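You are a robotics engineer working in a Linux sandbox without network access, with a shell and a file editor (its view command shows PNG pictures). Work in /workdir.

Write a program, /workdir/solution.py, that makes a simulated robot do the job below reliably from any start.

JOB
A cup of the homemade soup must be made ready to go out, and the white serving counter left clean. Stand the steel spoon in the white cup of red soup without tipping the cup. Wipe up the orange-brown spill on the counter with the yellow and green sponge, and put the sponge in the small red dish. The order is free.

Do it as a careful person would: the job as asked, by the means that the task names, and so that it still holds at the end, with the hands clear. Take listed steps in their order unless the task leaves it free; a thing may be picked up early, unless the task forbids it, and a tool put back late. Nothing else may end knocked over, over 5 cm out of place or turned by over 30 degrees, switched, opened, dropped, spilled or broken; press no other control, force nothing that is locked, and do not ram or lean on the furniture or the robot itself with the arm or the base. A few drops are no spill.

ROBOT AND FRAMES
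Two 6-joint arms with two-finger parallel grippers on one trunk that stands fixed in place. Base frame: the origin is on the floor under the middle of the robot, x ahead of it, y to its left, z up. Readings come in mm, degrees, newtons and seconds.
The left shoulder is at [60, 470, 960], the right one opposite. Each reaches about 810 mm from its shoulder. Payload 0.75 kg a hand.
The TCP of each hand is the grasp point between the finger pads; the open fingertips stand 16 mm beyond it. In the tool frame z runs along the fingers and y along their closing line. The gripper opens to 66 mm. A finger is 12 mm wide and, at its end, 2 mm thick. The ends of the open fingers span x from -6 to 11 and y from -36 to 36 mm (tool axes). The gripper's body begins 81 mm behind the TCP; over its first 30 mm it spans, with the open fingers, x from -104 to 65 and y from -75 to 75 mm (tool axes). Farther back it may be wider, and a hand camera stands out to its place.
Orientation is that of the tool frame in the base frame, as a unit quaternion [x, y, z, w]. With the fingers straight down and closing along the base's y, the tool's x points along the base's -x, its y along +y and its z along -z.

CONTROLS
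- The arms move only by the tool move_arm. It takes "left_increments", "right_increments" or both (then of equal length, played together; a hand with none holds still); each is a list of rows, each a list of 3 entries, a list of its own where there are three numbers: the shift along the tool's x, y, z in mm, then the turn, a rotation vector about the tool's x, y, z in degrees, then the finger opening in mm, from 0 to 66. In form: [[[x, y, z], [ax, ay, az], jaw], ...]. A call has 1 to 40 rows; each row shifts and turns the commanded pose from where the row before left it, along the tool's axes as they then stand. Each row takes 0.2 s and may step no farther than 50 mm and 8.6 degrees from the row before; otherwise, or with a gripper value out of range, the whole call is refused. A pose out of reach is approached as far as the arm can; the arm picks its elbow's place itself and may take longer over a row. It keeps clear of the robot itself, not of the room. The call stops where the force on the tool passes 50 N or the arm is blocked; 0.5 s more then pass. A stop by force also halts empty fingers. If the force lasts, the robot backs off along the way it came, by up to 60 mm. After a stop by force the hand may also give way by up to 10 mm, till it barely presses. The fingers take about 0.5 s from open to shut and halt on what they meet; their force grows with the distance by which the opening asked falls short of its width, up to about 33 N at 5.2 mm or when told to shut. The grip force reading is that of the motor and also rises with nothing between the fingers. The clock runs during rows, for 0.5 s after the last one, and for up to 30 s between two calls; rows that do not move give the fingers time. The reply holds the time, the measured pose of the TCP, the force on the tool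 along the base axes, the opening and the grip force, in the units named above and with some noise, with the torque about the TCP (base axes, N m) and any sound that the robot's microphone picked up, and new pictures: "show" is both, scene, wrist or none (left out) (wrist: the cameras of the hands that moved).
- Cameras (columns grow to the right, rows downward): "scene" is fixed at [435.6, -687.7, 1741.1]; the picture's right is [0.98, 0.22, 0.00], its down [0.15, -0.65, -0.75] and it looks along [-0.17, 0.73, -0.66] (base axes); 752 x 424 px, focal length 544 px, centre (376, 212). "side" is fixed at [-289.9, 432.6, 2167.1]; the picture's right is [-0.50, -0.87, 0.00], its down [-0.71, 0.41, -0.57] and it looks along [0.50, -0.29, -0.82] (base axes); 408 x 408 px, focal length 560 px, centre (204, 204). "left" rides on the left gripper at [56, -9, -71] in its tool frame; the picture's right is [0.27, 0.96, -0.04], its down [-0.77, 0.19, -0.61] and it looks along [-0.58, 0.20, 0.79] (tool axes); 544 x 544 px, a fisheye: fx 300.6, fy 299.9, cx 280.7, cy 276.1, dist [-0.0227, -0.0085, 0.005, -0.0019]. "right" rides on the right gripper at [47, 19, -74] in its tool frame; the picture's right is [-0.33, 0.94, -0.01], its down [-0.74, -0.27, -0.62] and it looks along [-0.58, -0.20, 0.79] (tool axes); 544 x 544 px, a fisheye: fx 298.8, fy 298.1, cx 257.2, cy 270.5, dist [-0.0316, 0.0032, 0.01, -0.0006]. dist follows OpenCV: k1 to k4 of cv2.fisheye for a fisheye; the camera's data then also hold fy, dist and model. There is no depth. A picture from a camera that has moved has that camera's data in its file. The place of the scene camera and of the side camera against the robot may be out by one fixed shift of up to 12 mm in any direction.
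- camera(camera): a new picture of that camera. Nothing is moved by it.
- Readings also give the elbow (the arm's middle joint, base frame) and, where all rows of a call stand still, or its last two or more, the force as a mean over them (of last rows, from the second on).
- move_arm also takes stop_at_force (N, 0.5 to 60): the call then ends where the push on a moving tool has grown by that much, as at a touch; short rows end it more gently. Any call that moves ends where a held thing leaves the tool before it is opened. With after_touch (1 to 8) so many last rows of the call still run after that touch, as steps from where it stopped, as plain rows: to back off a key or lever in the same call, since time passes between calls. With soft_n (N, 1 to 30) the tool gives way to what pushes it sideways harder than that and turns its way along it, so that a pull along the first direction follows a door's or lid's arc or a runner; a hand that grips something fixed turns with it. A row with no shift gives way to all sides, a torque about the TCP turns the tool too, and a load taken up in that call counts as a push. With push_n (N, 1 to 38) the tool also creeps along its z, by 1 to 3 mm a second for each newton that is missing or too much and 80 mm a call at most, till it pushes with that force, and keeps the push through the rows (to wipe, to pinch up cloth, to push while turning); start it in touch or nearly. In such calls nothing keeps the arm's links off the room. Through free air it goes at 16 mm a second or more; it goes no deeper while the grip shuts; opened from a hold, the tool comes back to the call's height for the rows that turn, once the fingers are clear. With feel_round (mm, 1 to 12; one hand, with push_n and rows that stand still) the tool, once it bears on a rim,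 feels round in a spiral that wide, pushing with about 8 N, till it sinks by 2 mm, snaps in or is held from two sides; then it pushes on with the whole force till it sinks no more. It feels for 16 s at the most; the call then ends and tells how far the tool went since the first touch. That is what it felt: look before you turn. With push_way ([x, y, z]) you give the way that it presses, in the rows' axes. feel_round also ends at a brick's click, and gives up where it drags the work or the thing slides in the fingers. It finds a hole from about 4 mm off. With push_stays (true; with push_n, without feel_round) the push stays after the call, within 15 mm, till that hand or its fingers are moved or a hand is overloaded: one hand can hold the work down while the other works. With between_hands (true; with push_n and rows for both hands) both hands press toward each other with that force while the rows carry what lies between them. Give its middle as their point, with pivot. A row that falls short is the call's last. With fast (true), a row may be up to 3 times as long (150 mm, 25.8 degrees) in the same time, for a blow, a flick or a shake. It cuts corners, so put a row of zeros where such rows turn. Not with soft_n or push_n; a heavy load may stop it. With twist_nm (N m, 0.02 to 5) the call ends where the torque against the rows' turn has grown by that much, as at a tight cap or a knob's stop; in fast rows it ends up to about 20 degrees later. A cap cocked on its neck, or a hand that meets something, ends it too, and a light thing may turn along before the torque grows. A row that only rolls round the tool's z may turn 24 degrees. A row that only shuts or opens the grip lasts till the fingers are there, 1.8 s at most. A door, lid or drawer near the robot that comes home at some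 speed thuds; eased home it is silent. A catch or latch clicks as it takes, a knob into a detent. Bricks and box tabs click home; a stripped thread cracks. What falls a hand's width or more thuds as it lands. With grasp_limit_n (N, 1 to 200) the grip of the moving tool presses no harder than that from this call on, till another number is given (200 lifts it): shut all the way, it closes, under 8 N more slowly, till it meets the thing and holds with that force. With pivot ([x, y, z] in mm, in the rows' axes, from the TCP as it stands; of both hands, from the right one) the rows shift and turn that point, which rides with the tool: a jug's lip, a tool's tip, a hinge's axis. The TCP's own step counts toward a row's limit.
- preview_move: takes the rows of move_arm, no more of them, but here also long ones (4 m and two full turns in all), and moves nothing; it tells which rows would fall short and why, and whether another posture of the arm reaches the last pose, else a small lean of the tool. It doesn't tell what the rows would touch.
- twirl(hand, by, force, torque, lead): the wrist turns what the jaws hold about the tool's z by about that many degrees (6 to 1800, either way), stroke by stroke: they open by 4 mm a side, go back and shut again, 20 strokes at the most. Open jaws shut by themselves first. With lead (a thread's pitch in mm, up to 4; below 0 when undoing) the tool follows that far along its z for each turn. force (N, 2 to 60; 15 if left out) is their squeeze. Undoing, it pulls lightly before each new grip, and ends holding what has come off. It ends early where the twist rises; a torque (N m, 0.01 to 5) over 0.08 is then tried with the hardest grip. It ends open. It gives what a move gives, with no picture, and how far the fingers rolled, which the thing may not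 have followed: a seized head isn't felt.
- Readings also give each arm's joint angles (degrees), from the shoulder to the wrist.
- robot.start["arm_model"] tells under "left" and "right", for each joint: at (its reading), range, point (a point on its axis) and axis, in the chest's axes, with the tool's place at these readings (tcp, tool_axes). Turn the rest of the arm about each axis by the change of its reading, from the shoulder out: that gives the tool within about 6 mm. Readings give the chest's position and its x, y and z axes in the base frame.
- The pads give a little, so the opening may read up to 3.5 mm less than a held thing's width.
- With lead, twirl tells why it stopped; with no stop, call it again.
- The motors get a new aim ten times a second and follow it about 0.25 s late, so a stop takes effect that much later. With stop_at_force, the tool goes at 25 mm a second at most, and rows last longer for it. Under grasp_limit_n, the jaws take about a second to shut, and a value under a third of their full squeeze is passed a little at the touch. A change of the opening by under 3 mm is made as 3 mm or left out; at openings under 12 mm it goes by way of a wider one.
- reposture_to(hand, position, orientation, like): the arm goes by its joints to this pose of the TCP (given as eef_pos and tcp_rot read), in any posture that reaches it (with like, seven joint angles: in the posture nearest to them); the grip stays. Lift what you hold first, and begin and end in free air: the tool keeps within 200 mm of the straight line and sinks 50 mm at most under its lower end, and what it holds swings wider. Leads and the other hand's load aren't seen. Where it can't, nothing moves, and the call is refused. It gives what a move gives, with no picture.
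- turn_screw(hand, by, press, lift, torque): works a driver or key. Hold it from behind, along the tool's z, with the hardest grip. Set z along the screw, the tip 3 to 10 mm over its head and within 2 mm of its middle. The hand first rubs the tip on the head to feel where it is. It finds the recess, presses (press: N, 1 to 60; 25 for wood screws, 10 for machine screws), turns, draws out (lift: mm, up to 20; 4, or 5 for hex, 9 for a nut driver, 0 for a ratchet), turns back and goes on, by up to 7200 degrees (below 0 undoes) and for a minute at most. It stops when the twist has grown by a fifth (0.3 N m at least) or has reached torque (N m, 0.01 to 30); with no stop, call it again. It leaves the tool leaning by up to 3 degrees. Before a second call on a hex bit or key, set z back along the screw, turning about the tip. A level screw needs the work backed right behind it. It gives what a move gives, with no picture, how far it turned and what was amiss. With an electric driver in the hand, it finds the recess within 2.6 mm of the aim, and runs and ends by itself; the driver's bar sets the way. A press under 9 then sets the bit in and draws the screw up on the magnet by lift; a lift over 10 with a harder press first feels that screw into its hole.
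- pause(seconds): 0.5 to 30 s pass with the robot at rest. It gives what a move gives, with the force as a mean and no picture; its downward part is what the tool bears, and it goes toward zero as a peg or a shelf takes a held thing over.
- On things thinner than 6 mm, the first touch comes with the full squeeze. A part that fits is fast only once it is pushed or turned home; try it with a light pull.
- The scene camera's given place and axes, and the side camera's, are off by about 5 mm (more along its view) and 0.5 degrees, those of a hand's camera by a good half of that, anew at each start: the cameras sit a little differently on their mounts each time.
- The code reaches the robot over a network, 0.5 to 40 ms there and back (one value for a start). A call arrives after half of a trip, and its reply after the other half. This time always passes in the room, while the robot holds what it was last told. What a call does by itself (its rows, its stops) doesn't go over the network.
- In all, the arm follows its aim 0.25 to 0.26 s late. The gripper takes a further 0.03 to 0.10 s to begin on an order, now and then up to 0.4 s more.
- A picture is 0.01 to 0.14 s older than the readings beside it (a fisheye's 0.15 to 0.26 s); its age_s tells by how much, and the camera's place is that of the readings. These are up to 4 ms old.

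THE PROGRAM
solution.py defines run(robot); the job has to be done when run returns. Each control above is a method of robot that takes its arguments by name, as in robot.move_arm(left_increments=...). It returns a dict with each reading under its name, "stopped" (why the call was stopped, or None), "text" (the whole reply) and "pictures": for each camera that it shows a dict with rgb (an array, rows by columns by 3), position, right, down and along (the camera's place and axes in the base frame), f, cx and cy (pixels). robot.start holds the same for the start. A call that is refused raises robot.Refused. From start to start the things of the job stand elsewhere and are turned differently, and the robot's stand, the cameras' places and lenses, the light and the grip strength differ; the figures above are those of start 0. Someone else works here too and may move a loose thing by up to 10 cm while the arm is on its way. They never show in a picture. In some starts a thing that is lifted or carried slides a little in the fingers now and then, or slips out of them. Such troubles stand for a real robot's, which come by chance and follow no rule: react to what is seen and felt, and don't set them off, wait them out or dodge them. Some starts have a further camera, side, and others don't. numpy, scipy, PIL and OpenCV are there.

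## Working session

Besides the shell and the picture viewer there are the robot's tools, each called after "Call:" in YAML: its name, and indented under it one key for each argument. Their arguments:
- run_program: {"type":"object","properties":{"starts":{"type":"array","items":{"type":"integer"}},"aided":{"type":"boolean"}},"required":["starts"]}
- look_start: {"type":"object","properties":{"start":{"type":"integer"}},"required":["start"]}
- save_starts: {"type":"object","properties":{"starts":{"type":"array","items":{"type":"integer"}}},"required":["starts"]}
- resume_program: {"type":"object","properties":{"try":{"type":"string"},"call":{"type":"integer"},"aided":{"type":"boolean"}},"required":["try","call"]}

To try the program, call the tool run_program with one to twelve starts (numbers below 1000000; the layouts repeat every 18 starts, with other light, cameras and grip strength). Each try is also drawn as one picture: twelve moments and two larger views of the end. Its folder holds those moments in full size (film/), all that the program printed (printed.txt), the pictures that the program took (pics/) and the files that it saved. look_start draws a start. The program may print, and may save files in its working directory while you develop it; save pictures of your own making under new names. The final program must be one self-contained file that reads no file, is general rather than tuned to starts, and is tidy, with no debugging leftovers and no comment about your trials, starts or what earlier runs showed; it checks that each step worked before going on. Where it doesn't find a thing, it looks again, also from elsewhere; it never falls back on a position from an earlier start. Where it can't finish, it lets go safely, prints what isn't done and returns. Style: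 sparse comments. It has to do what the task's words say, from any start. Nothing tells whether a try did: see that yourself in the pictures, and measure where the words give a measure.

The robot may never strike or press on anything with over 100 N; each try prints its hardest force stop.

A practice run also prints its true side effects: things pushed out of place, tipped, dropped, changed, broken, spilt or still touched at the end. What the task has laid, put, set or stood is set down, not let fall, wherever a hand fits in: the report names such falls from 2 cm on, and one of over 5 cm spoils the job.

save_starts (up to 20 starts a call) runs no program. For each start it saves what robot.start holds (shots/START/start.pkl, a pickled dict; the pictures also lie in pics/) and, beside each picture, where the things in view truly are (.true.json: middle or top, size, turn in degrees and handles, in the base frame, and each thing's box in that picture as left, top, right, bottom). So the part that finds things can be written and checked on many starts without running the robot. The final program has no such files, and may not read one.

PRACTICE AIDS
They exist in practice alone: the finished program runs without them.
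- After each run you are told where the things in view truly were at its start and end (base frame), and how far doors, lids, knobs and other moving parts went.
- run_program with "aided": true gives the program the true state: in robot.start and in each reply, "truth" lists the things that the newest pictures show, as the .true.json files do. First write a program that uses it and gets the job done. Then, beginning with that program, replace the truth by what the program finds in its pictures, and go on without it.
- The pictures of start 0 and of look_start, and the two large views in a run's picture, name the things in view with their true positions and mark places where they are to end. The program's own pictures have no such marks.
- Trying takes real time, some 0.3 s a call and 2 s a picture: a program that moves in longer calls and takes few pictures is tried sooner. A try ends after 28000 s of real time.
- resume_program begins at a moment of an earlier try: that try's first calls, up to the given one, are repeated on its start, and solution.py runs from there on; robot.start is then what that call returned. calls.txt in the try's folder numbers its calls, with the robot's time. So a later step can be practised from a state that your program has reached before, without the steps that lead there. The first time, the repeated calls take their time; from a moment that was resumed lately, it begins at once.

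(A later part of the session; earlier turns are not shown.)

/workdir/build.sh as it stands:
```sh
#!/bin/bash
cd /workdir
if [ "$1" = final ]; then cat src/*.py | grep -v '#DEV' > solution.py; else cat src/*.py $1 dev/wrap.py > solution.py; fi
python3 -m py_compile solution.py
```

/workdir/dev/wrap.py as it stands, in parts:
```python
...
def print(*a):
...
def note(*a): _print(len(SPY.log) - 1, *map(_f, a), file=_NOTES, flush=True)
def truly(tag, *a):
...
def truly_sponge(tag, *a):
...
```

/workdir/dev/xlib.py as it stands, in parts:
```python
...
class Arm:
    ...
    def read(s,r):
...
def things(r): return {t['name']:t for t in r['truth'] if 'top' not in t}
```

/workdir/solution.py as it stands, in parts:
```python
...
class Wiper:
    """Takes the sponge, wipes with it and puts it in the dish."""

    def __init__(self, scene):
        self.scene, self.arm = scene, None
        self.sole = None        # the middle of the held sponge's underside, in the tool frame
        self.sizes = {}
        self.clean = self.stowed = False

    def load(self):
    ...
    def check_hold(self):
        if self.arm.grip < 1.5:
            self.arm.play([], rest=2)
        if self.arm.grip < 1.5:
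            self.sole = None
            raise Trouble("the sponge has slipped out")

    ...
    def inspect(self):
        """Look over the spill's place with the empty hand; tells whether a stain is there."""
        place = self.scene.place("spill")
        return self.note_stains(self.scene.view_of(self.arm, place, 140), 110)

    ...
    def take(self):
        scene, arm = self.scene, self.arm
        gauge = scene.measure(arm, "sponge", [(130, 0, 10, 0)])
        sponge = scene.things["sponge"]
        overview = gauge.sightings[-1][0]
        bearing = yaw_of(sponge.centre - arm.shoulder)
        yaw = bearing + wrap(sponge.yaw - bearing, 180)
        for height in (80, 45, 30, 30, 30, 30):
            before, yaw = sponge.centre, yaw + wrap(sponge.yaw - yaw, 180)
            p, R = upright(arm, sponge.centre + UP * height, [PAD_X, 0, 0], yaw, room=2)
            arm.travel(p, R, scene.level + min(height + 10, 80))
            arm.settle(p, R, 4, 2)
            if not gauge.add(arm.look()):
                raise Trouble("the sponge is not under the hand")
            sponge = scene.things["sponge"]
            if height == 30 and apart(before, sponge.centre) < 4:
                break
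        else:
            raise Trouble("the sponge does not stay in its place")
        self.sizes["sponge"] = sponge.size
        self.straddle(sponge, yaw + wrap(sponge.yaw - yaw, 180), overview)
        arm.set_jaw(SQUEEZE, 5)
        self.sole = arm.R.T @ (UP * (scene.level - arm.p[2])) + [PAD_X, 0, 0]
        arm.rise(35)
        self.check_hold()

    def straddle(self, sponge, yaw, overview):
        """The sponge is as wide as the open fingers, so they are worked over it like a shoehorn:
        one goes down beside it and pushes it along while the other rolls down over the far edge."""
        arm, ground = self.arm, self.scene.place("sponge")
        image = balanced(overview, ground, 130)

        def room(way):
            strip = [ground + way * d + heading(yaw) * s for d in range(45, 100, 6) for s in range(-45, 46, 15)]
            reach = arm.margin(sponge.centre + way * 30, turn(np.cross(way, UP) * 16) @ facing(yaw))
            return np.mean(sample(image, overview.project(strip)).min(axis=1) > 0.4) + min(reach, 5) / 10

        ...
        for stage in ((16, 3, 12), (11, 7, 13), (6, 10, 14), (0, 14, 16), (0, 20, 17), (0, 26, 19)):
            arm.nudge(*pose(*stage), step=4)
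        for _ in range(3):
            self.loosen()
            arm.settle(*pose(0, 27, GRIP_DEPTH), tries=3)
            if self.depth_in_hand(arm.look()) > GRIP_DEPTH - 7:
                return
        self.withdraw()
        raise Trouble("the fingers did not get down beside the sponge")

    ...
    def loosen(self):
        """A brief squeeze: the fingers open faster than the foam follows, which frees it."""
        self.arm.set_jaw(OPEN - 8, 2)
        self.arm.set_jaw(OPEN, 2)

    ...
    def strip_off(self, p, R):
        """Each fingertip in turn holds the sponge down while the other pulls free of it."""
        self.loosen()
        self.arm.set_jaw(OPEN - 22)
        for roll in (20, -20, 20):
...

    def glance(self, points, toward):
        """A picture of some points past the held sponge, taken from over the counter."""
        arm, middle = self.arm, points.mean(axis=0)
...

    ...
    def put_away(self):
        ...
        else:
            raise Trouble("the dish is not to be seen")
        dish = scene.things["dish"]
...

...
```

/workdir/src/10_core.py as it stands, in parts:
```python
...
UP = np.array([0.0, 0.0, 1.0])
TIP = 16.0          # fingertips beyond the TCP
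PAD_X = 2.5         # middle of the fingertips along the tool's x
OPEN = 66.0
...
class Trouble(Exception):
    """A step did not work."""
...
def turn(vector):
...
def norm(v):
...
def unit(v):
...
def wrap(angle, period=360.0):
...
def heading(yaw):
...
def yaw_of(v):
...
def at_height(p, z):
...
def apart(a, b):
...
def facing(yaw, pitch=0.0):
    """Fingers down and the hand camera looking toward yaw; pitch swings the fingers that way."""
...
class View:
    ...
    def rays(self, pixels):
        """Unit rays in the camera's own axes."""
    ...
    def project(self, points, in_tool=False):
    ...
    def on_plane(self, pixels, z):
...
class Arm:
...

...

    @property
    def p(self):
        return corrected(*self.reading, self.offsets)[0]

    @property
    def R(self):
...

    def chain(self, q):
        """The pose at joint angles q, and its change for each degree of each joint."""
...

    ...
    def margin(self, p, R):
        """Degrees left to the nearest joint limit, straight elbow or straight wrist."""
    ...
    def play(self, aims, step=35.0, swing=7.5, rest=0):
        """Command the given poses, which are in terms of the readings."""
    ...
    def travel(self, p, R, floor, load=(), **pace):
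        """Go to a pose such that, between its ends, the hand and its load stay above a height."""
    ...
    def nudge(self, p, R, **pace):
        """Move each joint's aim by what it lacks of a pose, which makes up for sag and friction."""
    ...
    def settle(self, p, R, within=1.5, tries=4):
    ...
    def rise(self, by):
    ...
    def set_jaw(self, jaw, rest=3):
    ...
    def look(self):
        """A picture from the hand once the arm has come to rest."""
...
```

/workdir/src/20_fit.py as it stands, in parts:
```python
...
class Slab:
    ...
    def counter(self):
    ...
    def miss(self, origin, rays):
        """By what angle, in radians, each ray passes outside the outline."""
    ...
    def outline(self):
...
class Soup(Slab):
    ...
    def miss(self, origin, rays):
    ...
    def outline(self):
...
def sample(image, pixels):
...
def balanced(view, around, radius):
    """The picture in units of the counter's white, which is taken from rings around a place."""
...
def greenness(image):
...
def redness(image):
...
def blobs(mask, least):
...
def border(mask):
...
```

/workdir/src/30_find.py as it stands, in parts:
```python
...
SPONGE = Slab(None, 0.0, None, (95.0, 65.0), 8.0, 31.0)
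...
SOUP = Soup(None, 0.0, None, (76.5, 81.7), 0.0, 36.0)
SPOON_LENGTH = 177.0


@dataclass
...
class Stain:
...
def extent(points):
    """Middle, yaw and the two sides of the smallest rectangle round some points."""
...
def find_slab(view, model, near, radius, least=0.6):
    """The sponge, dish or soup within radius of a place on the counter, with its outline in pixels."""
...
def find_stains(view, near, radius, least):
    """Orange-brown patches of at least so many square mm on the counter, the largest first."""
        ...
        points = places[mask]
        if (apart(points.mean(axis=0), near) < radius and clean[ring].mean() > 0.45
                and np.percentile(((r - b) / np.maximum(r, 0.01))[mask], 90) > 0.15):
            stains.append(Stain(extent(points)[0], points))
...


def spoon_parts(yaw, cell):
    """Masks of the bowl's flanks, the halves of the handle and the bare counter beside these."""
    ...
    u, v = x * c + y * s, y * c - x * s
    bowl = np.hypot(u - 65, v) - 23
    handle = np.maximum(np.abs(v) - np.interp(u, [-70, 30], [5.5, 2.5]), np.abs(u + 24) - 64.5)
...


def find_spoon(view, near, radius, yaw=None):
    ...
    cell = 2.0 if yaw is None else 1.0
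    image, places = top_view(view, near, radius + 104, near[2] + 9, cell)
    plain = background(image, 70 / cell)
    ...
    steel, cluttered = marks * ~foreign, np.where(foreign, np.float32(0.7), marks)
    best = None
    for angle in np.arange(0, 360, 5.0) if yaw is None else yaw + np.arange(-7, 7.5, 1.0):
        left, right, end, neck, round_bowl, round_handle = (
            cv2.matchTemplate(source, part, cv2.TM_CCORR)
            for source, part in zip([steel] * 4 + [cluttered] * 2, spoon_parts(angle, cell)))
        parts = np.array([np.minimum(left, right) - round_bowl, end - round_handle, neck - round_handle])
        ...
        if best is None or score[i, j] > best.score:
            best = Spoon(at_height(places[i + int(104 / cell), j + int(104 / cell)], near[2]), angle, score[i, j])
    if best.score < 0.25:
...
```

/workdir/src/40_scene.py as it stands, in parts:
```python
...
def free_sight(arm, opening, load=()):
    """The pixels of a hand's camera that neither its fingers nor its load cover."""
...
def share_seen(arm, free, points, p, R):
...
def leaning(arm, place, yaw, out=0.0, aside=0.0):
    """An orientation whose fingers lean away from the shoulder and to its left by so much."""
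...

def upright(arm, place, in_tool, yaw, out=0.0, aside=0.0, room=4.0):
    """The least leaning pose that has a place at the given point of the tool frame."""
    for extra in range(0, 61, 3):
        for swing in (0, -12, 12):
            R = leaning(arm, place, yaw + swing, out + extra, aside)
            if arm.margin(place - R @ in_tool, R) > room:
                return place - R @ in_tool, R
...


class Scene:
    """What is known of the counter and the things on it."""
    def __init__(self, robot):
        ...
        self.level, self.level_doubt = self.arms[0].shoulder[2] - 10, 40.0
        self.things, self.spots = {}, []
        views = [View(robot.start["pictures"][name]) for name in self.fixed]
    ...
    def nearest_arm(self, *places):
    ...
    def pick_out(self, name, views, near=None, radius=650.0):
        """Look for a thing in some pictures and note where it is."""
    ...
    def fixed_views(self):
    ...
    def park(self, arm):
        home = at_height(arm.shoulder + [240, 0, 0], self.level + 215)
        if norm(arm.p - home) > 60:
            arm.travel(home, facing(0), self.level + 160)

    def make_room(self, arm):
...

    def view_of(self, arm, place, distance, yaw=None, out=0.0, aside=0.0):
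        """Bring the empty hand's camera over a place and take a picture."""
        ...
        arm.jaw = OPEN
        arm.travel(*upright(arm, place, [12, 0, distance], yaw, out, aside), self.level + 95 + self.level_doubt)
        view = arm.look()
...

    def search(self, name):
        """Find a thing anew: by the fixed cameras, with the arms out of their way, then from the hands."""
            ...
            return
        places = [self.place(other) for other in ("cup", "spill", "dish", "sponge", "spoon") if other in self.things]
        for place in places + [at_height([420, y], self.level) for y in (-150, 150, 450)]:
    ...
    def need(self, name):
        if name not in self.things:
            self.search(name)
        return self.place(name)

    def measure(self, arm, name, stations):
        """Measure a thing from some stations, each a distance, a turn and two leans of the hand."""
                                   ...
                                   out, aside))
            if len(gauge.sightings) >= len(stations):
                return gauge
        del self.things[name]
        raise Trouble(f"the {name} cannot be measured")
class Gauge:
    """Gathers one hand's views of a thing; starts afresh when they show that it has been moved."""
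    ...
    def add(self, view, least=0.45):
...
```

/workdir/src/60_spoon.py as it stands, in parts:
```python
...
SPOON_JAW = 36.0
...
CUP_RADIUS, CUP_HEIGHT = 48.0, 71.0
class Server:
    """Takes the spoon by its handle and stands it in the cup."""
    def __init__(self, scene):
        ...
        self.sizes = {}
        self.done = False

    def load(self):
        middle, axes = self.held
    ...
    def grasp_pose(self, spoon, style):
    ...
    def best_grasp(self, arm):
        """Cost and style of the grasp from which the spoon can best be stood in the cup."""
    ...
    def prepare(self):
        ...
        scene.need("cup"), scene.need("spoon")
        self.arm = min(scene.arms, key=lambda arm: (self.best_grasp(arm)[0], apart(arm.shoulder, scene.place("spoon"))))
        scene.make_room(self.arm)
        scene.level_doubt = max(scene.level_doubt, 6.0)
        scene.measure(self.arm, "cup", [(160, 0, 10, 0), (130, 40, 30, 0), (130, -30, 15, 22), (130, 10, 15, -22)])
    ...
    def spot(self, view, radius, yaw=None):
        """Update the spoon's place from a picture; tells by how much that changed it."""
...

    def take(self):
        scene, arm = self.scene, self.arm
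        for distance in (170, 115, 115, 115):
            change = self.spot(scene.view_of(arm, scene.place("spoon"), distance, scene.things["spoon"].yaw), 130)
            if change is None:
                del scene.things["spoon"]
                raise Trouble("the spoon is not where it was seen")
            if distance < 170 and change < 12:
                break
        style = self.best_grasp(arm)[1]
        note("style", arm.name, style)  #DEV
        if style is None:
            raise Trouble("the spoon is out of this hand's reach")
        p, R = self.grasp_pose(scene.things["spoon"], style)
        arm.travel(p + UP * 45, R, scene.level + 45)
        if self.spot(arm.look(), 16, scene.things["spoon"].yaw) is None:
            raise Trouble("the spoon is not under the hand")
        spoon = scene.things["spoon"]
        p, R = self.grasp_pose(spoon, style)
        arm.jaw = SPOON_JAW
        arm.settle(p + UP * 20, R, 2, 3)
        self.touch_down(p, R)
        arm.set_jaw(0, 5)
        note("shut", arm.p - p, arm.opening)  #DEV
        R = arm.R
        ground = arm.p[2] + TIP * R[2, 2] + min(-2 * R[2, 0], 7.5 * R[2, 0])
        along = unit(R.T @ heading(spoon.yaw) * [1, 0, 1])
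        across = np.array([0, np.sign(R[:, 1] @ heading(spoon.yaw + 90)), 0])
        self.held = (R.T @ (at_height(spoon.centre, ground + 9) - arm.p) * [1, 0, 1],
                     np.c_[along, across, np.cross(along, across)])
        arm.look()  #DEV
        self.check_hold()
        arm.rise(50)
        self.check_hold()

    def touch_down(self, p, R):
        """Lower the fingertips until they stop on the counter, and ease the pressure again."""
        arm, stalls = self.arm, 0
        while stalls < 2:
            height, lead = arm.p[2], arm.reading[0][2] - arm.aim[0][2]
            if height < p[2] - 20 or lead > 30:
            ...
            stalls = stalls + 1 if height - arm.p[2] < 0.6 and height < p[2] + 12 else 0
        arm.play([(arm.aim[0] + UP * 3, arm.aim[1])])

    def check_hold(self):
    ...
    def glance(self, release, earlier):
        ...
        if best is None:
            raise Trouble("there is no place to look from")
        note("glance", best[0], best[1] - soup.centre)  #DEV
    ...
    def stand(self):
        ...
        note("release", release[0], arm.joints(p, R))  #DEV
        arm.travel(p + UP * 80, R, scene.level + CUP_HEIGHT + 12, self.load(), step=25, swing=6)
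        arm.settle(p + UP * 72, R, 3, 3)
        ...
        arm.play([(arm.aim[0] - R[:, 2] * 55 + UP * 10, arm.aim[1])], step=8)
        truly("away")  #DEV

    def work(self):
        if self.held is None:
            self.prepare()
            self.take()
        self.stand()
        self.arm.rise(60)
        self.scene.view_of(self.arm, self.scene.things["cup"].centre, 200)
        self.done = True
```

View /workdir/dev/a.png

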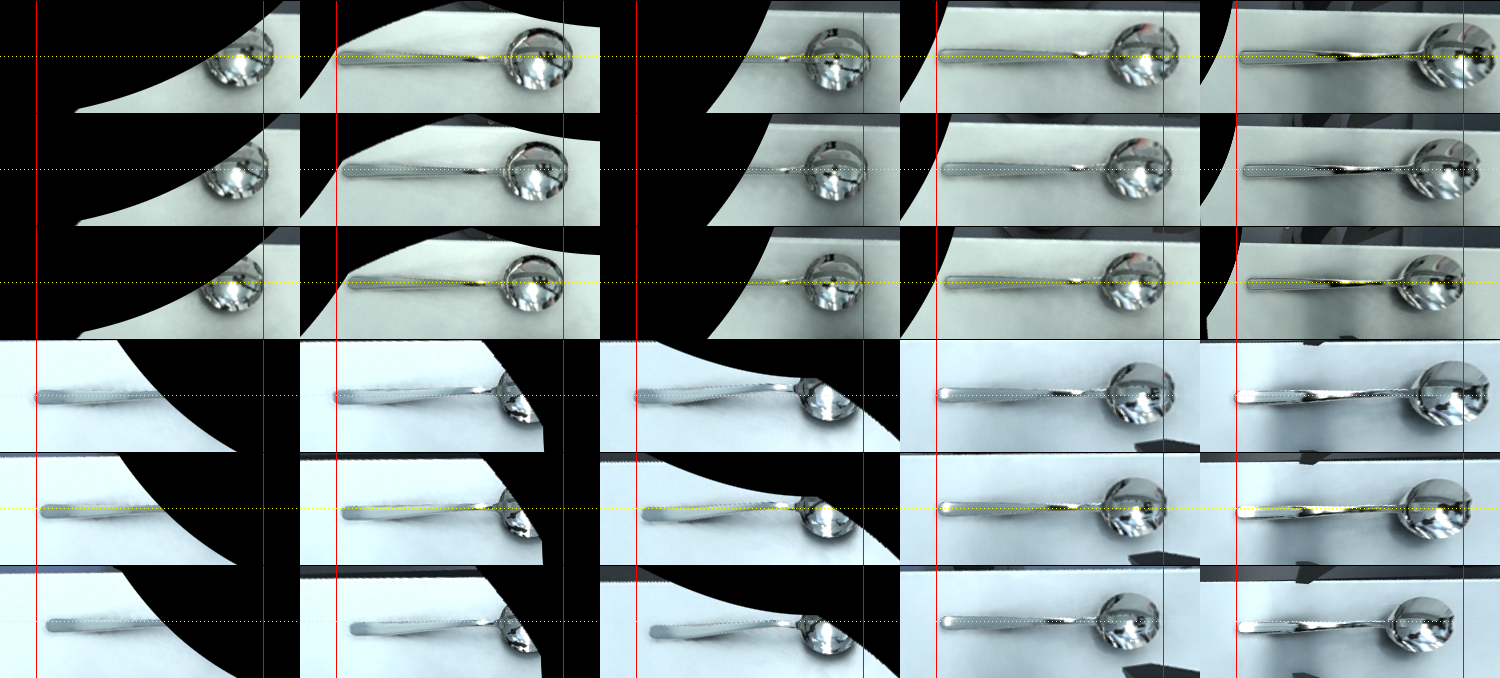

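```bash
cd /workdir && python3 - <<'E'
p='src/10_core.py'; s=open(p).read()
s=s.replace('''    def chain(self, q):''','''    @property
    def tips(self):
        return self.p + self.R @ [PAD_X, 0, TIP]

    def chain(self, q):''')
open(p,'w').write(s)

p='src/30_find.py'; s=open(p).read()
a=s.index('def spoon_parts('); b=s.index('    bowl = np.hypot')
s=s[:a]+'''def spoon_parts(yaw, cell, eye):
    """Masks of the bowl's flanks, the halves of the handle and the bare counter beside these,
    as they appear at half the spoon's height from a place relative to its middle."""
    steps = np.arange(-SPOON_FIELD, SPOON_FIELD + cell, cell)
    x, y = np.meshgrid(steps, steps)
    (c, s, _), height = heading(yaw), 9.0
    for _ in range(4):
        k = (eye[2] - height) / (eye[2] - 9)
        a, b = eye[0] + (x - eye[0]) * k, eye[1] + (y - eye[1]) * k
        u, v = a * c + b * s, b * c - a * s
        height = np.interp(u, [-88, -60, 25, 42, 88], [2, 3, 17, 14, 16])
'''+s[b:]
s=s.replace("SPOON_LENGTH = 177.0\n","SPOON_LENGTH = 177.0\nSPOON_FIELD = 112\n")
s=s.replace("radius + 104","radius + SPOON_FIELD").replace("spoon_parts(angle, cell)","spoon_parts(angle, cell, eye)")
s=s.replace('''    best = None
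    for angle''','''    best, eye, half = None, view.pose()[0] - near, int(SPOON_FIELD / cell)
    for angle''').replace("places[i + int(104 / cell), j + int(104 / cell)]","places[i + half, j + half]")
s=s.replace("if (apart(points.mean(axis=0), near) < radius and clean[ring].mean() > 0.45\n","if (apart(points.mean(axis=0), near) < radius and clean[ring].mean() > 0.45 and extent(points)[2][0] < 140\n")
s+='''

def spoon_in_soup(view, soup):
    """Whether something as slim as the spoon's neck rises out of the soup toward the rim."""
    image = balanced(view, at_height(soup.centre, soup.counter), 130)
    pixels = np.argwhere(np.ones(image.shape[:2]))[:, ::-1]
    origin, axes = view.pose()
    reach = norm(soup.centre - origin)
    inside = (soup.miss(origin, view.rays(pixels) @ axes.T) * reach < -2.5).reshape(image.shape[:2])
    purity = redness(image) / np.maximum(image.max(axis=2), 0.01)
    if not inside.any() or np.median(purity[inside]) < 0.33:
        return False
    for mask in blobs(ndimage.binary_closing(inside & (purity < 0.7 * np.median(purity[inside])), iterations=2), 12):
        length, width = extent(view.on_plane(border(mask), soup.centre[2]))[2]
        note("neck", length, width)  #DEV
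        if length > 14 and 2 < width < 22 and (ndimage.binary_dilation(mask, iterations=3) & ~inside).any():
            return True
    return False
'''
open(p,'w').write(s)

p='src/40_scene.py'; s=open(p).read()
s=s.replace('''def upright(arm, place, in_tool, yaw, out=0.0, aside=0.0, room=4.0):
    """The least leaning pose that has a place at the given point of the tool frame."""''','''def upright(arm, place, in_tool, yaw, out=0.0, aside=0.0, room=4.0, slant=np.eye(3)):
    """The least leaning pose that has a place at the given point of the tool frame.

    slant is how the hand is turned against what it holds, which is then what is kept upright."""''')
s=s.replace("R = leaning(arm, place, yaw + swing, out + extra, aside)\n","R = leaning(arm, place, yaw + swing, out + extra, aside) @ slant\n")
open(p,'w').write(s)
E
tail -c 300 src/30_find.py | cat -A | tail -3; grep -n "^$" -c src/30_find.py
cat > src/50_sponge.py <<'E'


# ---------------------------------------------------------------- the sponge

GRIP_DEPTH = 23.0       # fingertips below the sponge's top
SQUEEZE = 40.0
DISH_FLOOR = 4.0


class Wiper:
    """Takes the sponge, wipes with it and puts it in the dish."""

    def __init__(self, scene):
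        self.scene, self.arm = scene, None
        self.sole = self.slant = None       # the held sponge's underside and its turn, against the tool
        self.sizes, self.rounds = {}, 0
        self.clean = self.stowed = False

    def undone(self):
        return ["the spill is not wiped up"] * (not self.clean) + ["the sponge is not in the dish"] * (not self.stowed)

    def load(self):
        return [self.sole + [x, y, z] @ self.slant for x in (-52, 52) for y in (-37, 37) for z in (0, -35)]

    def check_hold(self):
        if self.arm.grip < 1.5:
            self.arm.play([], rest=2)
        if self.arm.grip < 1.5:
            self.scene.things["sponge"].centre = at_height(self.arm.p, self.scene.level + SPONGE.height)
            self.sole = None
            raise Trouble("the sponge has slipped out")

    def survey(self):
        scene = self.scene
        self.arm = scene.nearest_arm(*(scene.need(name) for name in ("sponge", "spill", "dish")))
        scene.make_room(self.arm)
        scene.measure(self.arm, "dish", [(170, 0, 0, 0), (150, 35, 20, 0), (150, -35, 5, 15)])
        if not self.inspect():
            scene.search("spill", by_hand=True)
            self.inspect()
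        self.sizes["dish"] = scene.things["dish"].size

    def inspect(self):
        """Look over the spill's place with the empty hand; tells whether a stain is there."""
        return self.note_stains(self.scene.view_of(self.arm, self.scene.place("spill"), 140), 110)

    def note_stains(self, view, radius):
        stains = find_stains(view, self.scene.place("spill"), radius, 8)
        note("stains", [(len(s.points), s.centre) for s in stains])  #DEV
        if stains:
            points = np.concatenate([stain.points for stain in stains])
            self.scene.things["spill"] = Stain(extent(points)[0], points)
        return bool(stains)

    def take(self):
        scene, arm = self.scene, self.arm
        level = scene.level
        gauge = scene.measure(arm, "sponge", [(130, 0, 10, 0)])
        sponge = scene.things["sponge"]
        overview = gauge.sightings[-1][0]
        bearing = yaw_of(sponge.centre - arm.shoulder)
        yaw = bearing + wrap(sponge.yaw - bearing, 180)
        for height in (80, 45, 30, 30, 30, 30):
            before, yaw = sponge.centre, yaw + wrap(sponge.yaw - yaw, 180)
            p, R = upright(arm, sponge.centre + UP * height, [PAD_X, 0, 0], yaw, room=2)
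            arm.travel(p, R, scene.level + min(height + 10, 80))
            arm.settle(p, R, 4, 2)
            if not gauge.add(arm.look()):
                raise Trouble("the sponge is not under the hand")
            sponge = scene.things["sponge"]
            if apart(before, sponge.centre) > 20:
                raise Trouble("the sponge has been moved")
            if height == 30 and apart(before, sponge.centre) < 4:
                break
        else:
            raise Trouble("the sponge does not stay in its place")
        self.sizes["sponge"], self.stowed = sponge.size, False
        try:
            top = self.straddle(sponge, yaw + wrap(sponge.yaw - yaw, 180), overview)
        except Trouble:
            self.withdraw(sponge.centre[2])
            raise
        self.sole = arm.R.T @ (top.centre - UP * SPONGE.height * top.scale - arm.p) * [1, 0, 1]
        self.slant = facing(yaw_of(-arm.R[:, 0])).T @ arm.R
        if scene.things["dish"].distance(sponge.centre)[0] < 20:
            scene.level = level
        arm.set_jaw(SQUEEZE, 5)
        arm.rise(35)
        self.check_hold()

    def straddle(self, sponge, yaw, overview):
        """The sponge is as wide as the open fingers, so they are worked over it like a shoehorn:
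        one goes down beside it and pushes it along while the other rolls down over the far edge."""
        arm, ground = self.arm, self.scene.place("sponge")
        image = balanced(overview, ground, 130)

        def room(way):
            strip = [ground + way * d + heading(yaw) * s for d in range(45, 100, 6) for s in range(-45, 46, 15)]
            reach = arm.margin(sponge.centre + way * 30, turn(np.cross(way, UP) * 16) @ facing(yaw))
            return np.mean(sample(image, overview.project(strip)).min(axis=1) > 0.4) + np.clip(reach, -8, 5) / 10

        way = max((heading(yaw + 90), heading(yaw - 90)), key=room)
        R = upright(arm, sponge.centre + way * 28, [0, 0, 0], yaw, room=2)[1]

        def pose(roll, along, depth):
            rolled, half = turn(np.cross(way, UP) * roll) @ R, OPEN / 2 * np.sign(way @ R[:, 1])
            first_tip = sponge.centre + way * (along - OPEN / 2) - UP * depth
            return first_tip - rolled @ [PAD_X, -half, TIP], rolled

        arm.settle(*pose(16, -8, -6))
        arm.settle(*pose(16, -8, 11), within=2)
        for stage in ((16, 3, 12), (11, 7, 13), (6, 10, 14), (0, 14, 16), (0, 20, 17), (0, 26, 19)):
            arm.nudge(*pose(*stage), step=4)
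        for _ in range(3):
            self.loosen()
            arm.settle(*pose(0, 27, GRIP_DEPTH), tries=3)
            top = self.seen_top(98, 4.5)
            if top and top.centre[2] - arm.tips[2] > GRIP_DEPTH - 7 and abs((top.centre - arm.p) @ arm.R[:, 1]) < 5:
                return top
        raise Trouble("the fingers did not get down beside the sponge")

    def seen_top(self, share, within):
        """The sponge's top at the open fingers, if so many percent of its outline show it level and undented."""
        arm, view = self.arm, self.arm.look()
        image = balanced(view, at_height(arm.p, self.scene.level), 130)
        green = blobs(greenness(image) > np.maximum(0.02, 0.15 * image[..., 1]), 5000)
        if not green:
            return None
        pixels = border(max(green, key=np.sum))

        def top(x):
            return replace(SPONGE, centre=x[:3], yaw=x[3], size=self.sizes["sponge"])

        def misses(x):
            return top(x).distance(view.on_plane(pixels, x[2]))

        fit = least_squares(misses, [*arm.tips, yaw_of(arm.R[:, 0])], loss="soft_l1").x
        note("top", arm.R.T @ (fit[:3] - arm.tips), fit[2] - self.scene.level, np.percentile(np.abs(misses(fit)), [50, 90, 98]))  #DEV
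        return top(fit) if np.percentile(np.abs(misses(fit)), share) < within else None

    def loosen(self):
        """A brief squeeze: the fingers open faster than the foam follows, which frees it."""
        self.arm.set_jaw(OPEN - 8, 2)
        self.arm.set_jaw(OPEN, 2)

    def withdraw(self, height):
        """Leave the sponge, whose top is at that height, though it clings between the open fingers.

        They shift their hold up to its top, so that it slips from their tips as they open."""
        arm = self.arm
        p, R = arm.p + UP * (height - arm.tips[2]), arm.R
        arm.set_jaw(OPEN)
        self.sole = None
        if arm.p[2] < p[2] - 8:
            for depth in (16, 10):
                arm.settle(at_height(p, max(arm.p[2], p[2] - depth)), R, 2, 3)
                self.loosen()
            arm.set_jaw(OPEN - 18)
            arm.settle(p + UP * 3, R, 2, 3)
            truly_sponge("lifted", arm.p - p)  #DEV
            arm.set_jaw(OPEN)
        for _ in range(3):
            arm.settle(p + UP * 13, R, 3, 3)
            top = self.seen_top(90, 2.2)
            truly_sponge("left", arm.p - p)  #DEV
            if top and top.centre[2] < arm.tips[2] - 3:
                break
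            self.strip_off(p, R)
        arm.rise(60)

    def strip_off(self, p, R):
        """Each fingertip in turn holds the sponge down while the other pulls free of it."""
        self.loosen()
        self.arm.set_jaw(OPEN - 22)
        for roll in (20, -20, 20):
            rolled = R @ turn([roll, 0, 0])
            if self.arm.margin(p, rolled) > 1:
                self.arm.settle(p + UP * 4 + (R - rolled)[:, 2] * TIP, rolled, 2, 2)
        self.arm.settle(p + UP * 13, R, 2, 2)
        self.arm.set_jaw(OPEN)

    def glance(self, points, toward):
        """A picture of some points past the held sponge, taken from over the counter."""
        arm, middle = self.arm, points.mean(axis=0)
        free, best = free_sight(arm, SQUEEZE, self.load()), None
        way, now = unit(at_height(toward - middle, 0)), yaw_of(-arm.R[:, 0])
        for distance, height, yaw, out in product((70, 100, 130, 160), (80, 120, 160), range(0, 360, 15), (0, 15, 30)):
            place = at_height(middle + way * distance, self.scene.level + height)
            R = leaning(arm, place, yaw, out)
            p = place - R @ self.sole
            if arm.margin(p, R) > 5:
                merit = share_seen(arm, free, points, p, R) - abs(wrap(yaw - now)) / 1500 - height / 1500 - out / 300
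                if best is None or merit > best[0]:
                    best = merit, p, R
        if best is None:
            raise Trouble("there is no place to look from")
        note("glance", best[0])  #DEV
        arm.travel(best[1], best[2], self.scene.level + 75, self.load())
        view = arm.look()
        self.check_hold()
        return view

    def wipe(self):
        scene, arm = self.scene, self.arm
        stain, place = scene.things["spill"], scene.place("spill")
        radius = np.clip(max(apart(point, place) for point in stain.points[::5]) - 8, 18, 45)
        far = place + unit(at_height(place - arm.shoulder, 0)) * radius
        R = upright(arm, far + UP * 10, self.sole, yaw_of(-arm.R[:, 0]), room=3, slant=self.slant)[1]
        p = place - R @ self.sole - UP * min(3 + 2 * self.rounds, 9)
        self.rounds += 1
        arm.travel(p + UP * 30, R, scene.level + 25, self.load())
        self.check_hold()
        arm.settle(p, R, 2, 3)
        for angle in range(0, 721, 45):
            arm.nudge(p + heading(angle) * radius, R, step=8)
            note("w", arm.p - p, arm.grip)  #DEV
            self.check_hold()
        arm.nudge(p, R, step=8)
        arm.rise(45)
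        self.check_hold()
        rim = np.array([place + heading(a) * (radius + 25) for a in range(0, 360, 20)])
        self.clean = not self.note_stains(self.glance(rim, scene.place("dish")), 90)

    def put_away(self):
        scene, arm = self.scene, self.arm
        gauge = Gauge(scene, arm, "dish", self.sizes["dish"])
        for _ in range(4):
            before = scene.things["dish"]
            if gauge.add(self.glance(before.outline(), scene.place("spill"))):
                if apart(before.centre, scene.things["dish"].centre) < 8:
                    break
            else:
                scene.pick_out("dish", scene.fixed_views())
        else:
            raise Trouble("the dish is not to be seen")
        self.set_down(scene.place("dish") + UP * DISH_FLOOR, scene.things["dish"].yaw)

    def set_down(self, place, yaw):
        scene, arm = self.scene, self.arm
        bearing = yaw_of(place - arm.shoulder)
        R = upright(arm, place + UP * 35, self.sole, bearing + wrap(yaw - bearing, 180), room=2, slant=self.slant)[1]
        p = place - R @ self.sole
        arm.travel(p + UP * 30, R, scene.level + 34, self.load())
        arm.settle(p + UP * 18, R, 2, 3)
        arm.look()  #DEV
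        self.check_hold()
        arm.settle(p, R, 2, 3)
        sponge = scene.things["sponge"]
        sponge.centre, sponge.yaw = place + UP * SPONGE.height * sponge.scale, yaw
        self.withdraw(sponge.centre[2])

    def is_in_dish(self):
        scene = self.scene
        place = scene.place("dish")
        view = scene.view_of(self.arm, place, 150)
        sponge, dish = find_slab(view, SPONGE, place + UP * DISH_FLOOR, 200), scene.things["dish"]
        if not sponge:
            return False
        note("in dish", sponge[0].centre - dish.centre, dish.distance(sponge[0].outline()).max())  #DEV
        scene.things["sponge"] = sponge[0]
        return dish.distance(sponge[0].outline()).max() < -1

    def work(self):
        if "dish" not in self.sizes:
            self.survey()
        if self.sole is None:
            self.take()
        for _ in range(4):
            if not self.clean:
                self.wipe()
        self.put_away()
        self.stowed = self.is_in_dish()
        self.clean = not self.inspect()
        if self.undone():
            raise Trouble(" and ".join(self.undone()))

    def back_off(self):
        if self.sole is None:
            self.arm.set_jaw(OPEN)
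        self.arm.rise(np.clip(self.scene.level + 100 - self.arm.p[2], 0, 70))

    def let_go(self):
        if self.sole is not None:
            self.set_down(self.scene.place("sponge"), self.scene.things["sponge"].yaw)
E
python3 - <<'E'
p='/workdir/src/40_scene.py'; s=open(p).read()
a=s.index('    def search('); b=s.index('        places = [self.place(other)')
s=s[:a]+'''    def search(self, name, by_hand=False):
        """Find a thing anew: by the fixed cameras, with the arms out of their way, then from the hands."""
        self.things.pop(name, None)
        if not by_hand:
            if self.pick_out(name, self.fixed_views()):
                return
            self.make_room(None)
            if self.pick_out(name, self.fixed_views()):
                return
'''+s[b:]
s=s.replace('''        if name not in self.things:
            self.search(name)
''','''        if name not in self.things:
            self.searches.append(name)
            self.search(name, by_hand=self.searches.count(name) % 2 == 0)
''').replace("self.things, self.spots = {}, []","self.things, self.spots, self.searches = {}, [], []")
s=s.replace('''            if len(gauge.sightings) >= len(stations):
                return gauge
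''','''            if len(gauge.sightings) >= len(stations):
                return gauge
''')
open(p,'w').write(s.rstrip('\n')+'\n')

p='/workdir/src/60_spoon.py'; s=open(p).read()
s='\n\n'+s.lstrip('\n')
s=s.replace('''    def load(self):''','''    def undone(self):
        return ["the spoon does not stand in the cup"] * (not self.done)

    def load(self):''')
a=s.index('    def take('); b=s.index('    def touch_down(')
s=s[:a]+'''    def take(self):
        scene, arm = self.scene, self.arm
        for _ in range(3):
            change = self.spot(scene.view_of(arm, scene.place("spoon"), 160, scene.things["spoon"].yaw), 130)
            if change is None:
                del scene.things["spoon"]
                raise Trouble("the spoon is not where it was seen")
            if change < 30:
                break
        style = self.best_grasp(arm)[1]
        note("style", arm.name, style)  #DEV
        if style is None:
            self.sizes.clear()
            raise Trouble("the spoon is out of this hand's reach")
        p, R = self.grasp_pose(scene.things["spoon"], style)
        arm.travel(p + UP * 45, R, scene.level + 45)
        for height in (25, 20):
            view = arm.look()
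            change = self.spot(view, 16, scene.things["spoon"].yaw)
            if change is None or change > 20:
                raise Trouble("the spoon is not under the hand")
            p, R = self.grasp_pose(scene.things["spoon"], style)
            arm.jaw = OPEN if height > 20 else SPOON_JAW
            arm.settle(p + UP * height, R, 2, 3)
        self.touch_down(p, R)
        arm.set_jaw(0, 5)
        note("shut", arm.p - p, arm.opening, scene.level)  #DEV
        self.spot(view, 16, scene.things["spoon"].yaw)
        spoon, R = scene.things["spoon"], arm.R
        along = unit(R.T @ heading(spoon.yaw) * [1, 0, 1])
        across = np.array([0, np.sign(R[:, 1] @ heading(spoon.yaw + 90)), 0])
        self.held = (R.T @ (scene.place("spoon") + UP * 9 - arm.p) * [1, 0, 1],
                     np.c_[along, across, np.cross(along, across)])
        note("held", self.held[0])  #DEV
        arm.look()  #DEV
        self.check_hold()
        arm.rise(50)
        self.check_hold()

'''+s[b:]
s=s.replace('''        arm.play([(arm.aim[0] + UP * 3, arm.aim[1])])
''','''        self.scene.level = arm.tips[2] - np.abs(arm.R[2, :2]) @ [4.7, arm.opening / 2 + 1]
        self.scene.level_doubt = 2.0
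        arm.play([(arm.aim[0] + UP * 3, arm.aim[1])])
''')
a=s.index('    def work(')
s=s[:a]+'''    def is_standing(self):
        scene, arm = self.scene, self.arm
        for swing in (0, 60, -60):
            gauge, place = Gauge(scene, arm, "cup", self.sizes["cup"]), scene.things["cup"].centre
            view = scene.view_of(arm, place, 185, yaw_of(place - arm.shoulder) + swing, floor=170)
            if gauge.add(view) and spoon_in_soup(view, scene.things["cup"]):
                return True
        return False

    def work(self):
        if self.held is None and self.placed:
            self.done, self.placed = self.is_standing(), False
            if self.done:
                return
            del self.scene.things["spoon"]
        if self.held is None:
            self.prepare()
            self.take()
        self.stand()
        self.work()

    def back_off(self):
        if self.held is None:
            self.arm.set_jaw(max(self.arm.jaw, SPOON_JAW))
        self.arm.rise(90)

    def let_go(self):
        if self.held is not None:
            middle, axes = self.held
            R = turn([0, 0, self.scene.things["spoon"].yaw]) @ axes.T
            p = self.scene.place("spoon") + UP * 10 - R @ middle
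            self.arm.travel(p + UP * 30, R, self.scene.level + CUP_HEIGHT + 18, self.load())
            self.arm.settle(p, R, 2, 3)
            self.held = None
'''
s=s.replace('''        self.stand()
        self.work()
''','''        self.stand()
        if not self.is_standing():
            raise Trouble("the spoon is not seen in the cup")
''').replace('''        if self.held is None and self.placed:
            self.done, self.placed = self.is_standing(), False
            if self.done:
                return
            del self.scene.things["spoon"]
        if self.held is None:
''','''        if self.held is None:
            if self.was_held and self.is_standing():
                return
''').replace('''            if gauge.add(view) and spoon_in_soup(view, scene.things["cup"]):
                return True
        return False
''','''            self.done = gauge.add(view) and spoon_in_soup(view, scene.things["cup"])
            if self.done:
                break
        scene.things.pop("spoon", None)
        self.was_held = False
        return self.done
''').replace("        self.done = False\n","        self.was_held = self.done = False\n")
s=s.replace('''        arm.travel(p + UP * 80, R, scene.level + CUP_HEIGHT + 12''','''        self.was_held = True
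        arm.travel(p + UP * 80, R, scene.level + CUP_HEIGHT + 12''').replace("was_held","over_cup")
s=s.replace('''        truly("away")  #DEV
''','''        truly("away")  #DEV
        arm.rise(60)
''')
s=s.replace('''        self.arm = min(scene.arms, key=lambda arm: (self.best_grasp(arm)[0], apart(arm.shoulder, scene.place("spoon"))))
        scene.make_room(self.arm)
''','''        chosen = min(scene.arms, key=lambda arm: (self.best_grasp(arm)[0], apart(arm.shoulder, scene.place("spoon"))))
        scene.make_room(chosen)
        if chosen is self.arm and self.sizes:
            return
        self.arm, self.sizes = chosen, {}
''').replace("            self.sizes.clear()\n","")
open(p,'w').write(s)
p='/workdir/src/40_scene.py'; s=open(p).read()
s=s.replace("def view_of(self, arm, place, distance, yaw=None, out=0.0, aside=0.0):","def view_of(self, arm, place, distance, yaw=None, out=0.0, aside=0.0, floor=95.0):").replace("self.level + 95 + self.level_doubt","self.level + floor + self.level_doubt")
open(p,'w').write(s)
E
cat > src/70_run.py <<'E'


# ---------------------------------------------------------------- the job

def run(robot):
    def attempt(step, *arguments):
        try:
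            step(*arguments)
        except (Trouble, robot.Refused) as trouble:
            print("Trouble:", trouble)
            return False
        return True

    scene = Scene(robot)
    jobs = Wiper(scene), Server(scene)
    for job in jobs:
        for _ in range(8):
            if attempt(job.work):
                break
            if job.arm:
                attempt(job.back_off)
        else:
            if job.arm and attempt(job.let_go):
                attempt(job.back_off)
    for arm in scene.arms:
        attempt(scene.park, arm)
    undone = [part for job in jobs for part in job.undone()]
    print("Not done: " + "; ".join(undone) if undone else "The job is done.")
E
sed -i 's/self.level + 215)/self.level + 225)/; s/facing(0), self.level + 160)/facing(0), self.level + 175)/' src/40_scene.py
./build.sh; cat > dev/sum.py <<'E'
import sys,glob,pickle,re,numpy as np
# sum.py RUN [-v]: outcome of each try of a run, with moves by others and slips
for d in sorted(glob.glob(f'/workdir/runs/{int(sys.argv[1]):03d}_*'),key=lambda d:int(d.split('start')[1])):
    print('==',d.split('/')[-1])
    N=open(d+'/notes.txt').read().split('\n')
    w=[float(re.search(r'(\S+)\]',l)[1]) for l in N if re.match(r'\d+ w ',l)]
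    if w: print('  wipe z %.1f..%.1f n=%d'%(min(w),max(w),len(w)))
    for l in N:
        if l and not re.match(r'\d+ (w|glance|hold|dish [12]|sponge [123]|cup [123]|spoon \(|release) ?',l) and 'left the tool' not in l: print('  ',l[:150])
    L=pickle.load(open(d+'/log.pkl','rb')); last={}
    for i,(n,k,r) in enumerate(L):
        for t in r.get('truth') or []:
            if t['name'] in ('soup spoon','sponge','soup cup','red sponge dish') and 'centre' in t:
                c=np.array(t['centre']); dist=min(np.linalg.norm(c-r[a+'_eef_pos']) for a in ('left','right') if a+'_eef_pos' in r) if any(a+'_eef_pos' in r for a in ('left','right')) else None
                o=last.get(t['name'])
                op=min([r[a+'_opening'] for a in ('left','right') if a+'_opening' in r] or [66])
                if o and np.linalg.norm(c-o[0])>(15 if t['name']=='sponge' else 6) and (op>60 and o[2]>60 or t['name'] in('soup cup','red sponge dish')): print('   MOVED',t['name'],o[3],i,c-o[0],'hand was at',o[1] and round(o[1]))
                last[t['name']]=(c,dist if dist is not None else o and o[1],op,i)
E
```

```text
        if length > 14 and 2 < width < 22 and (ndimage.binary_dilation(mask, iterations=3) & ~inside).any():$
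            return True$
    return False$
25
```

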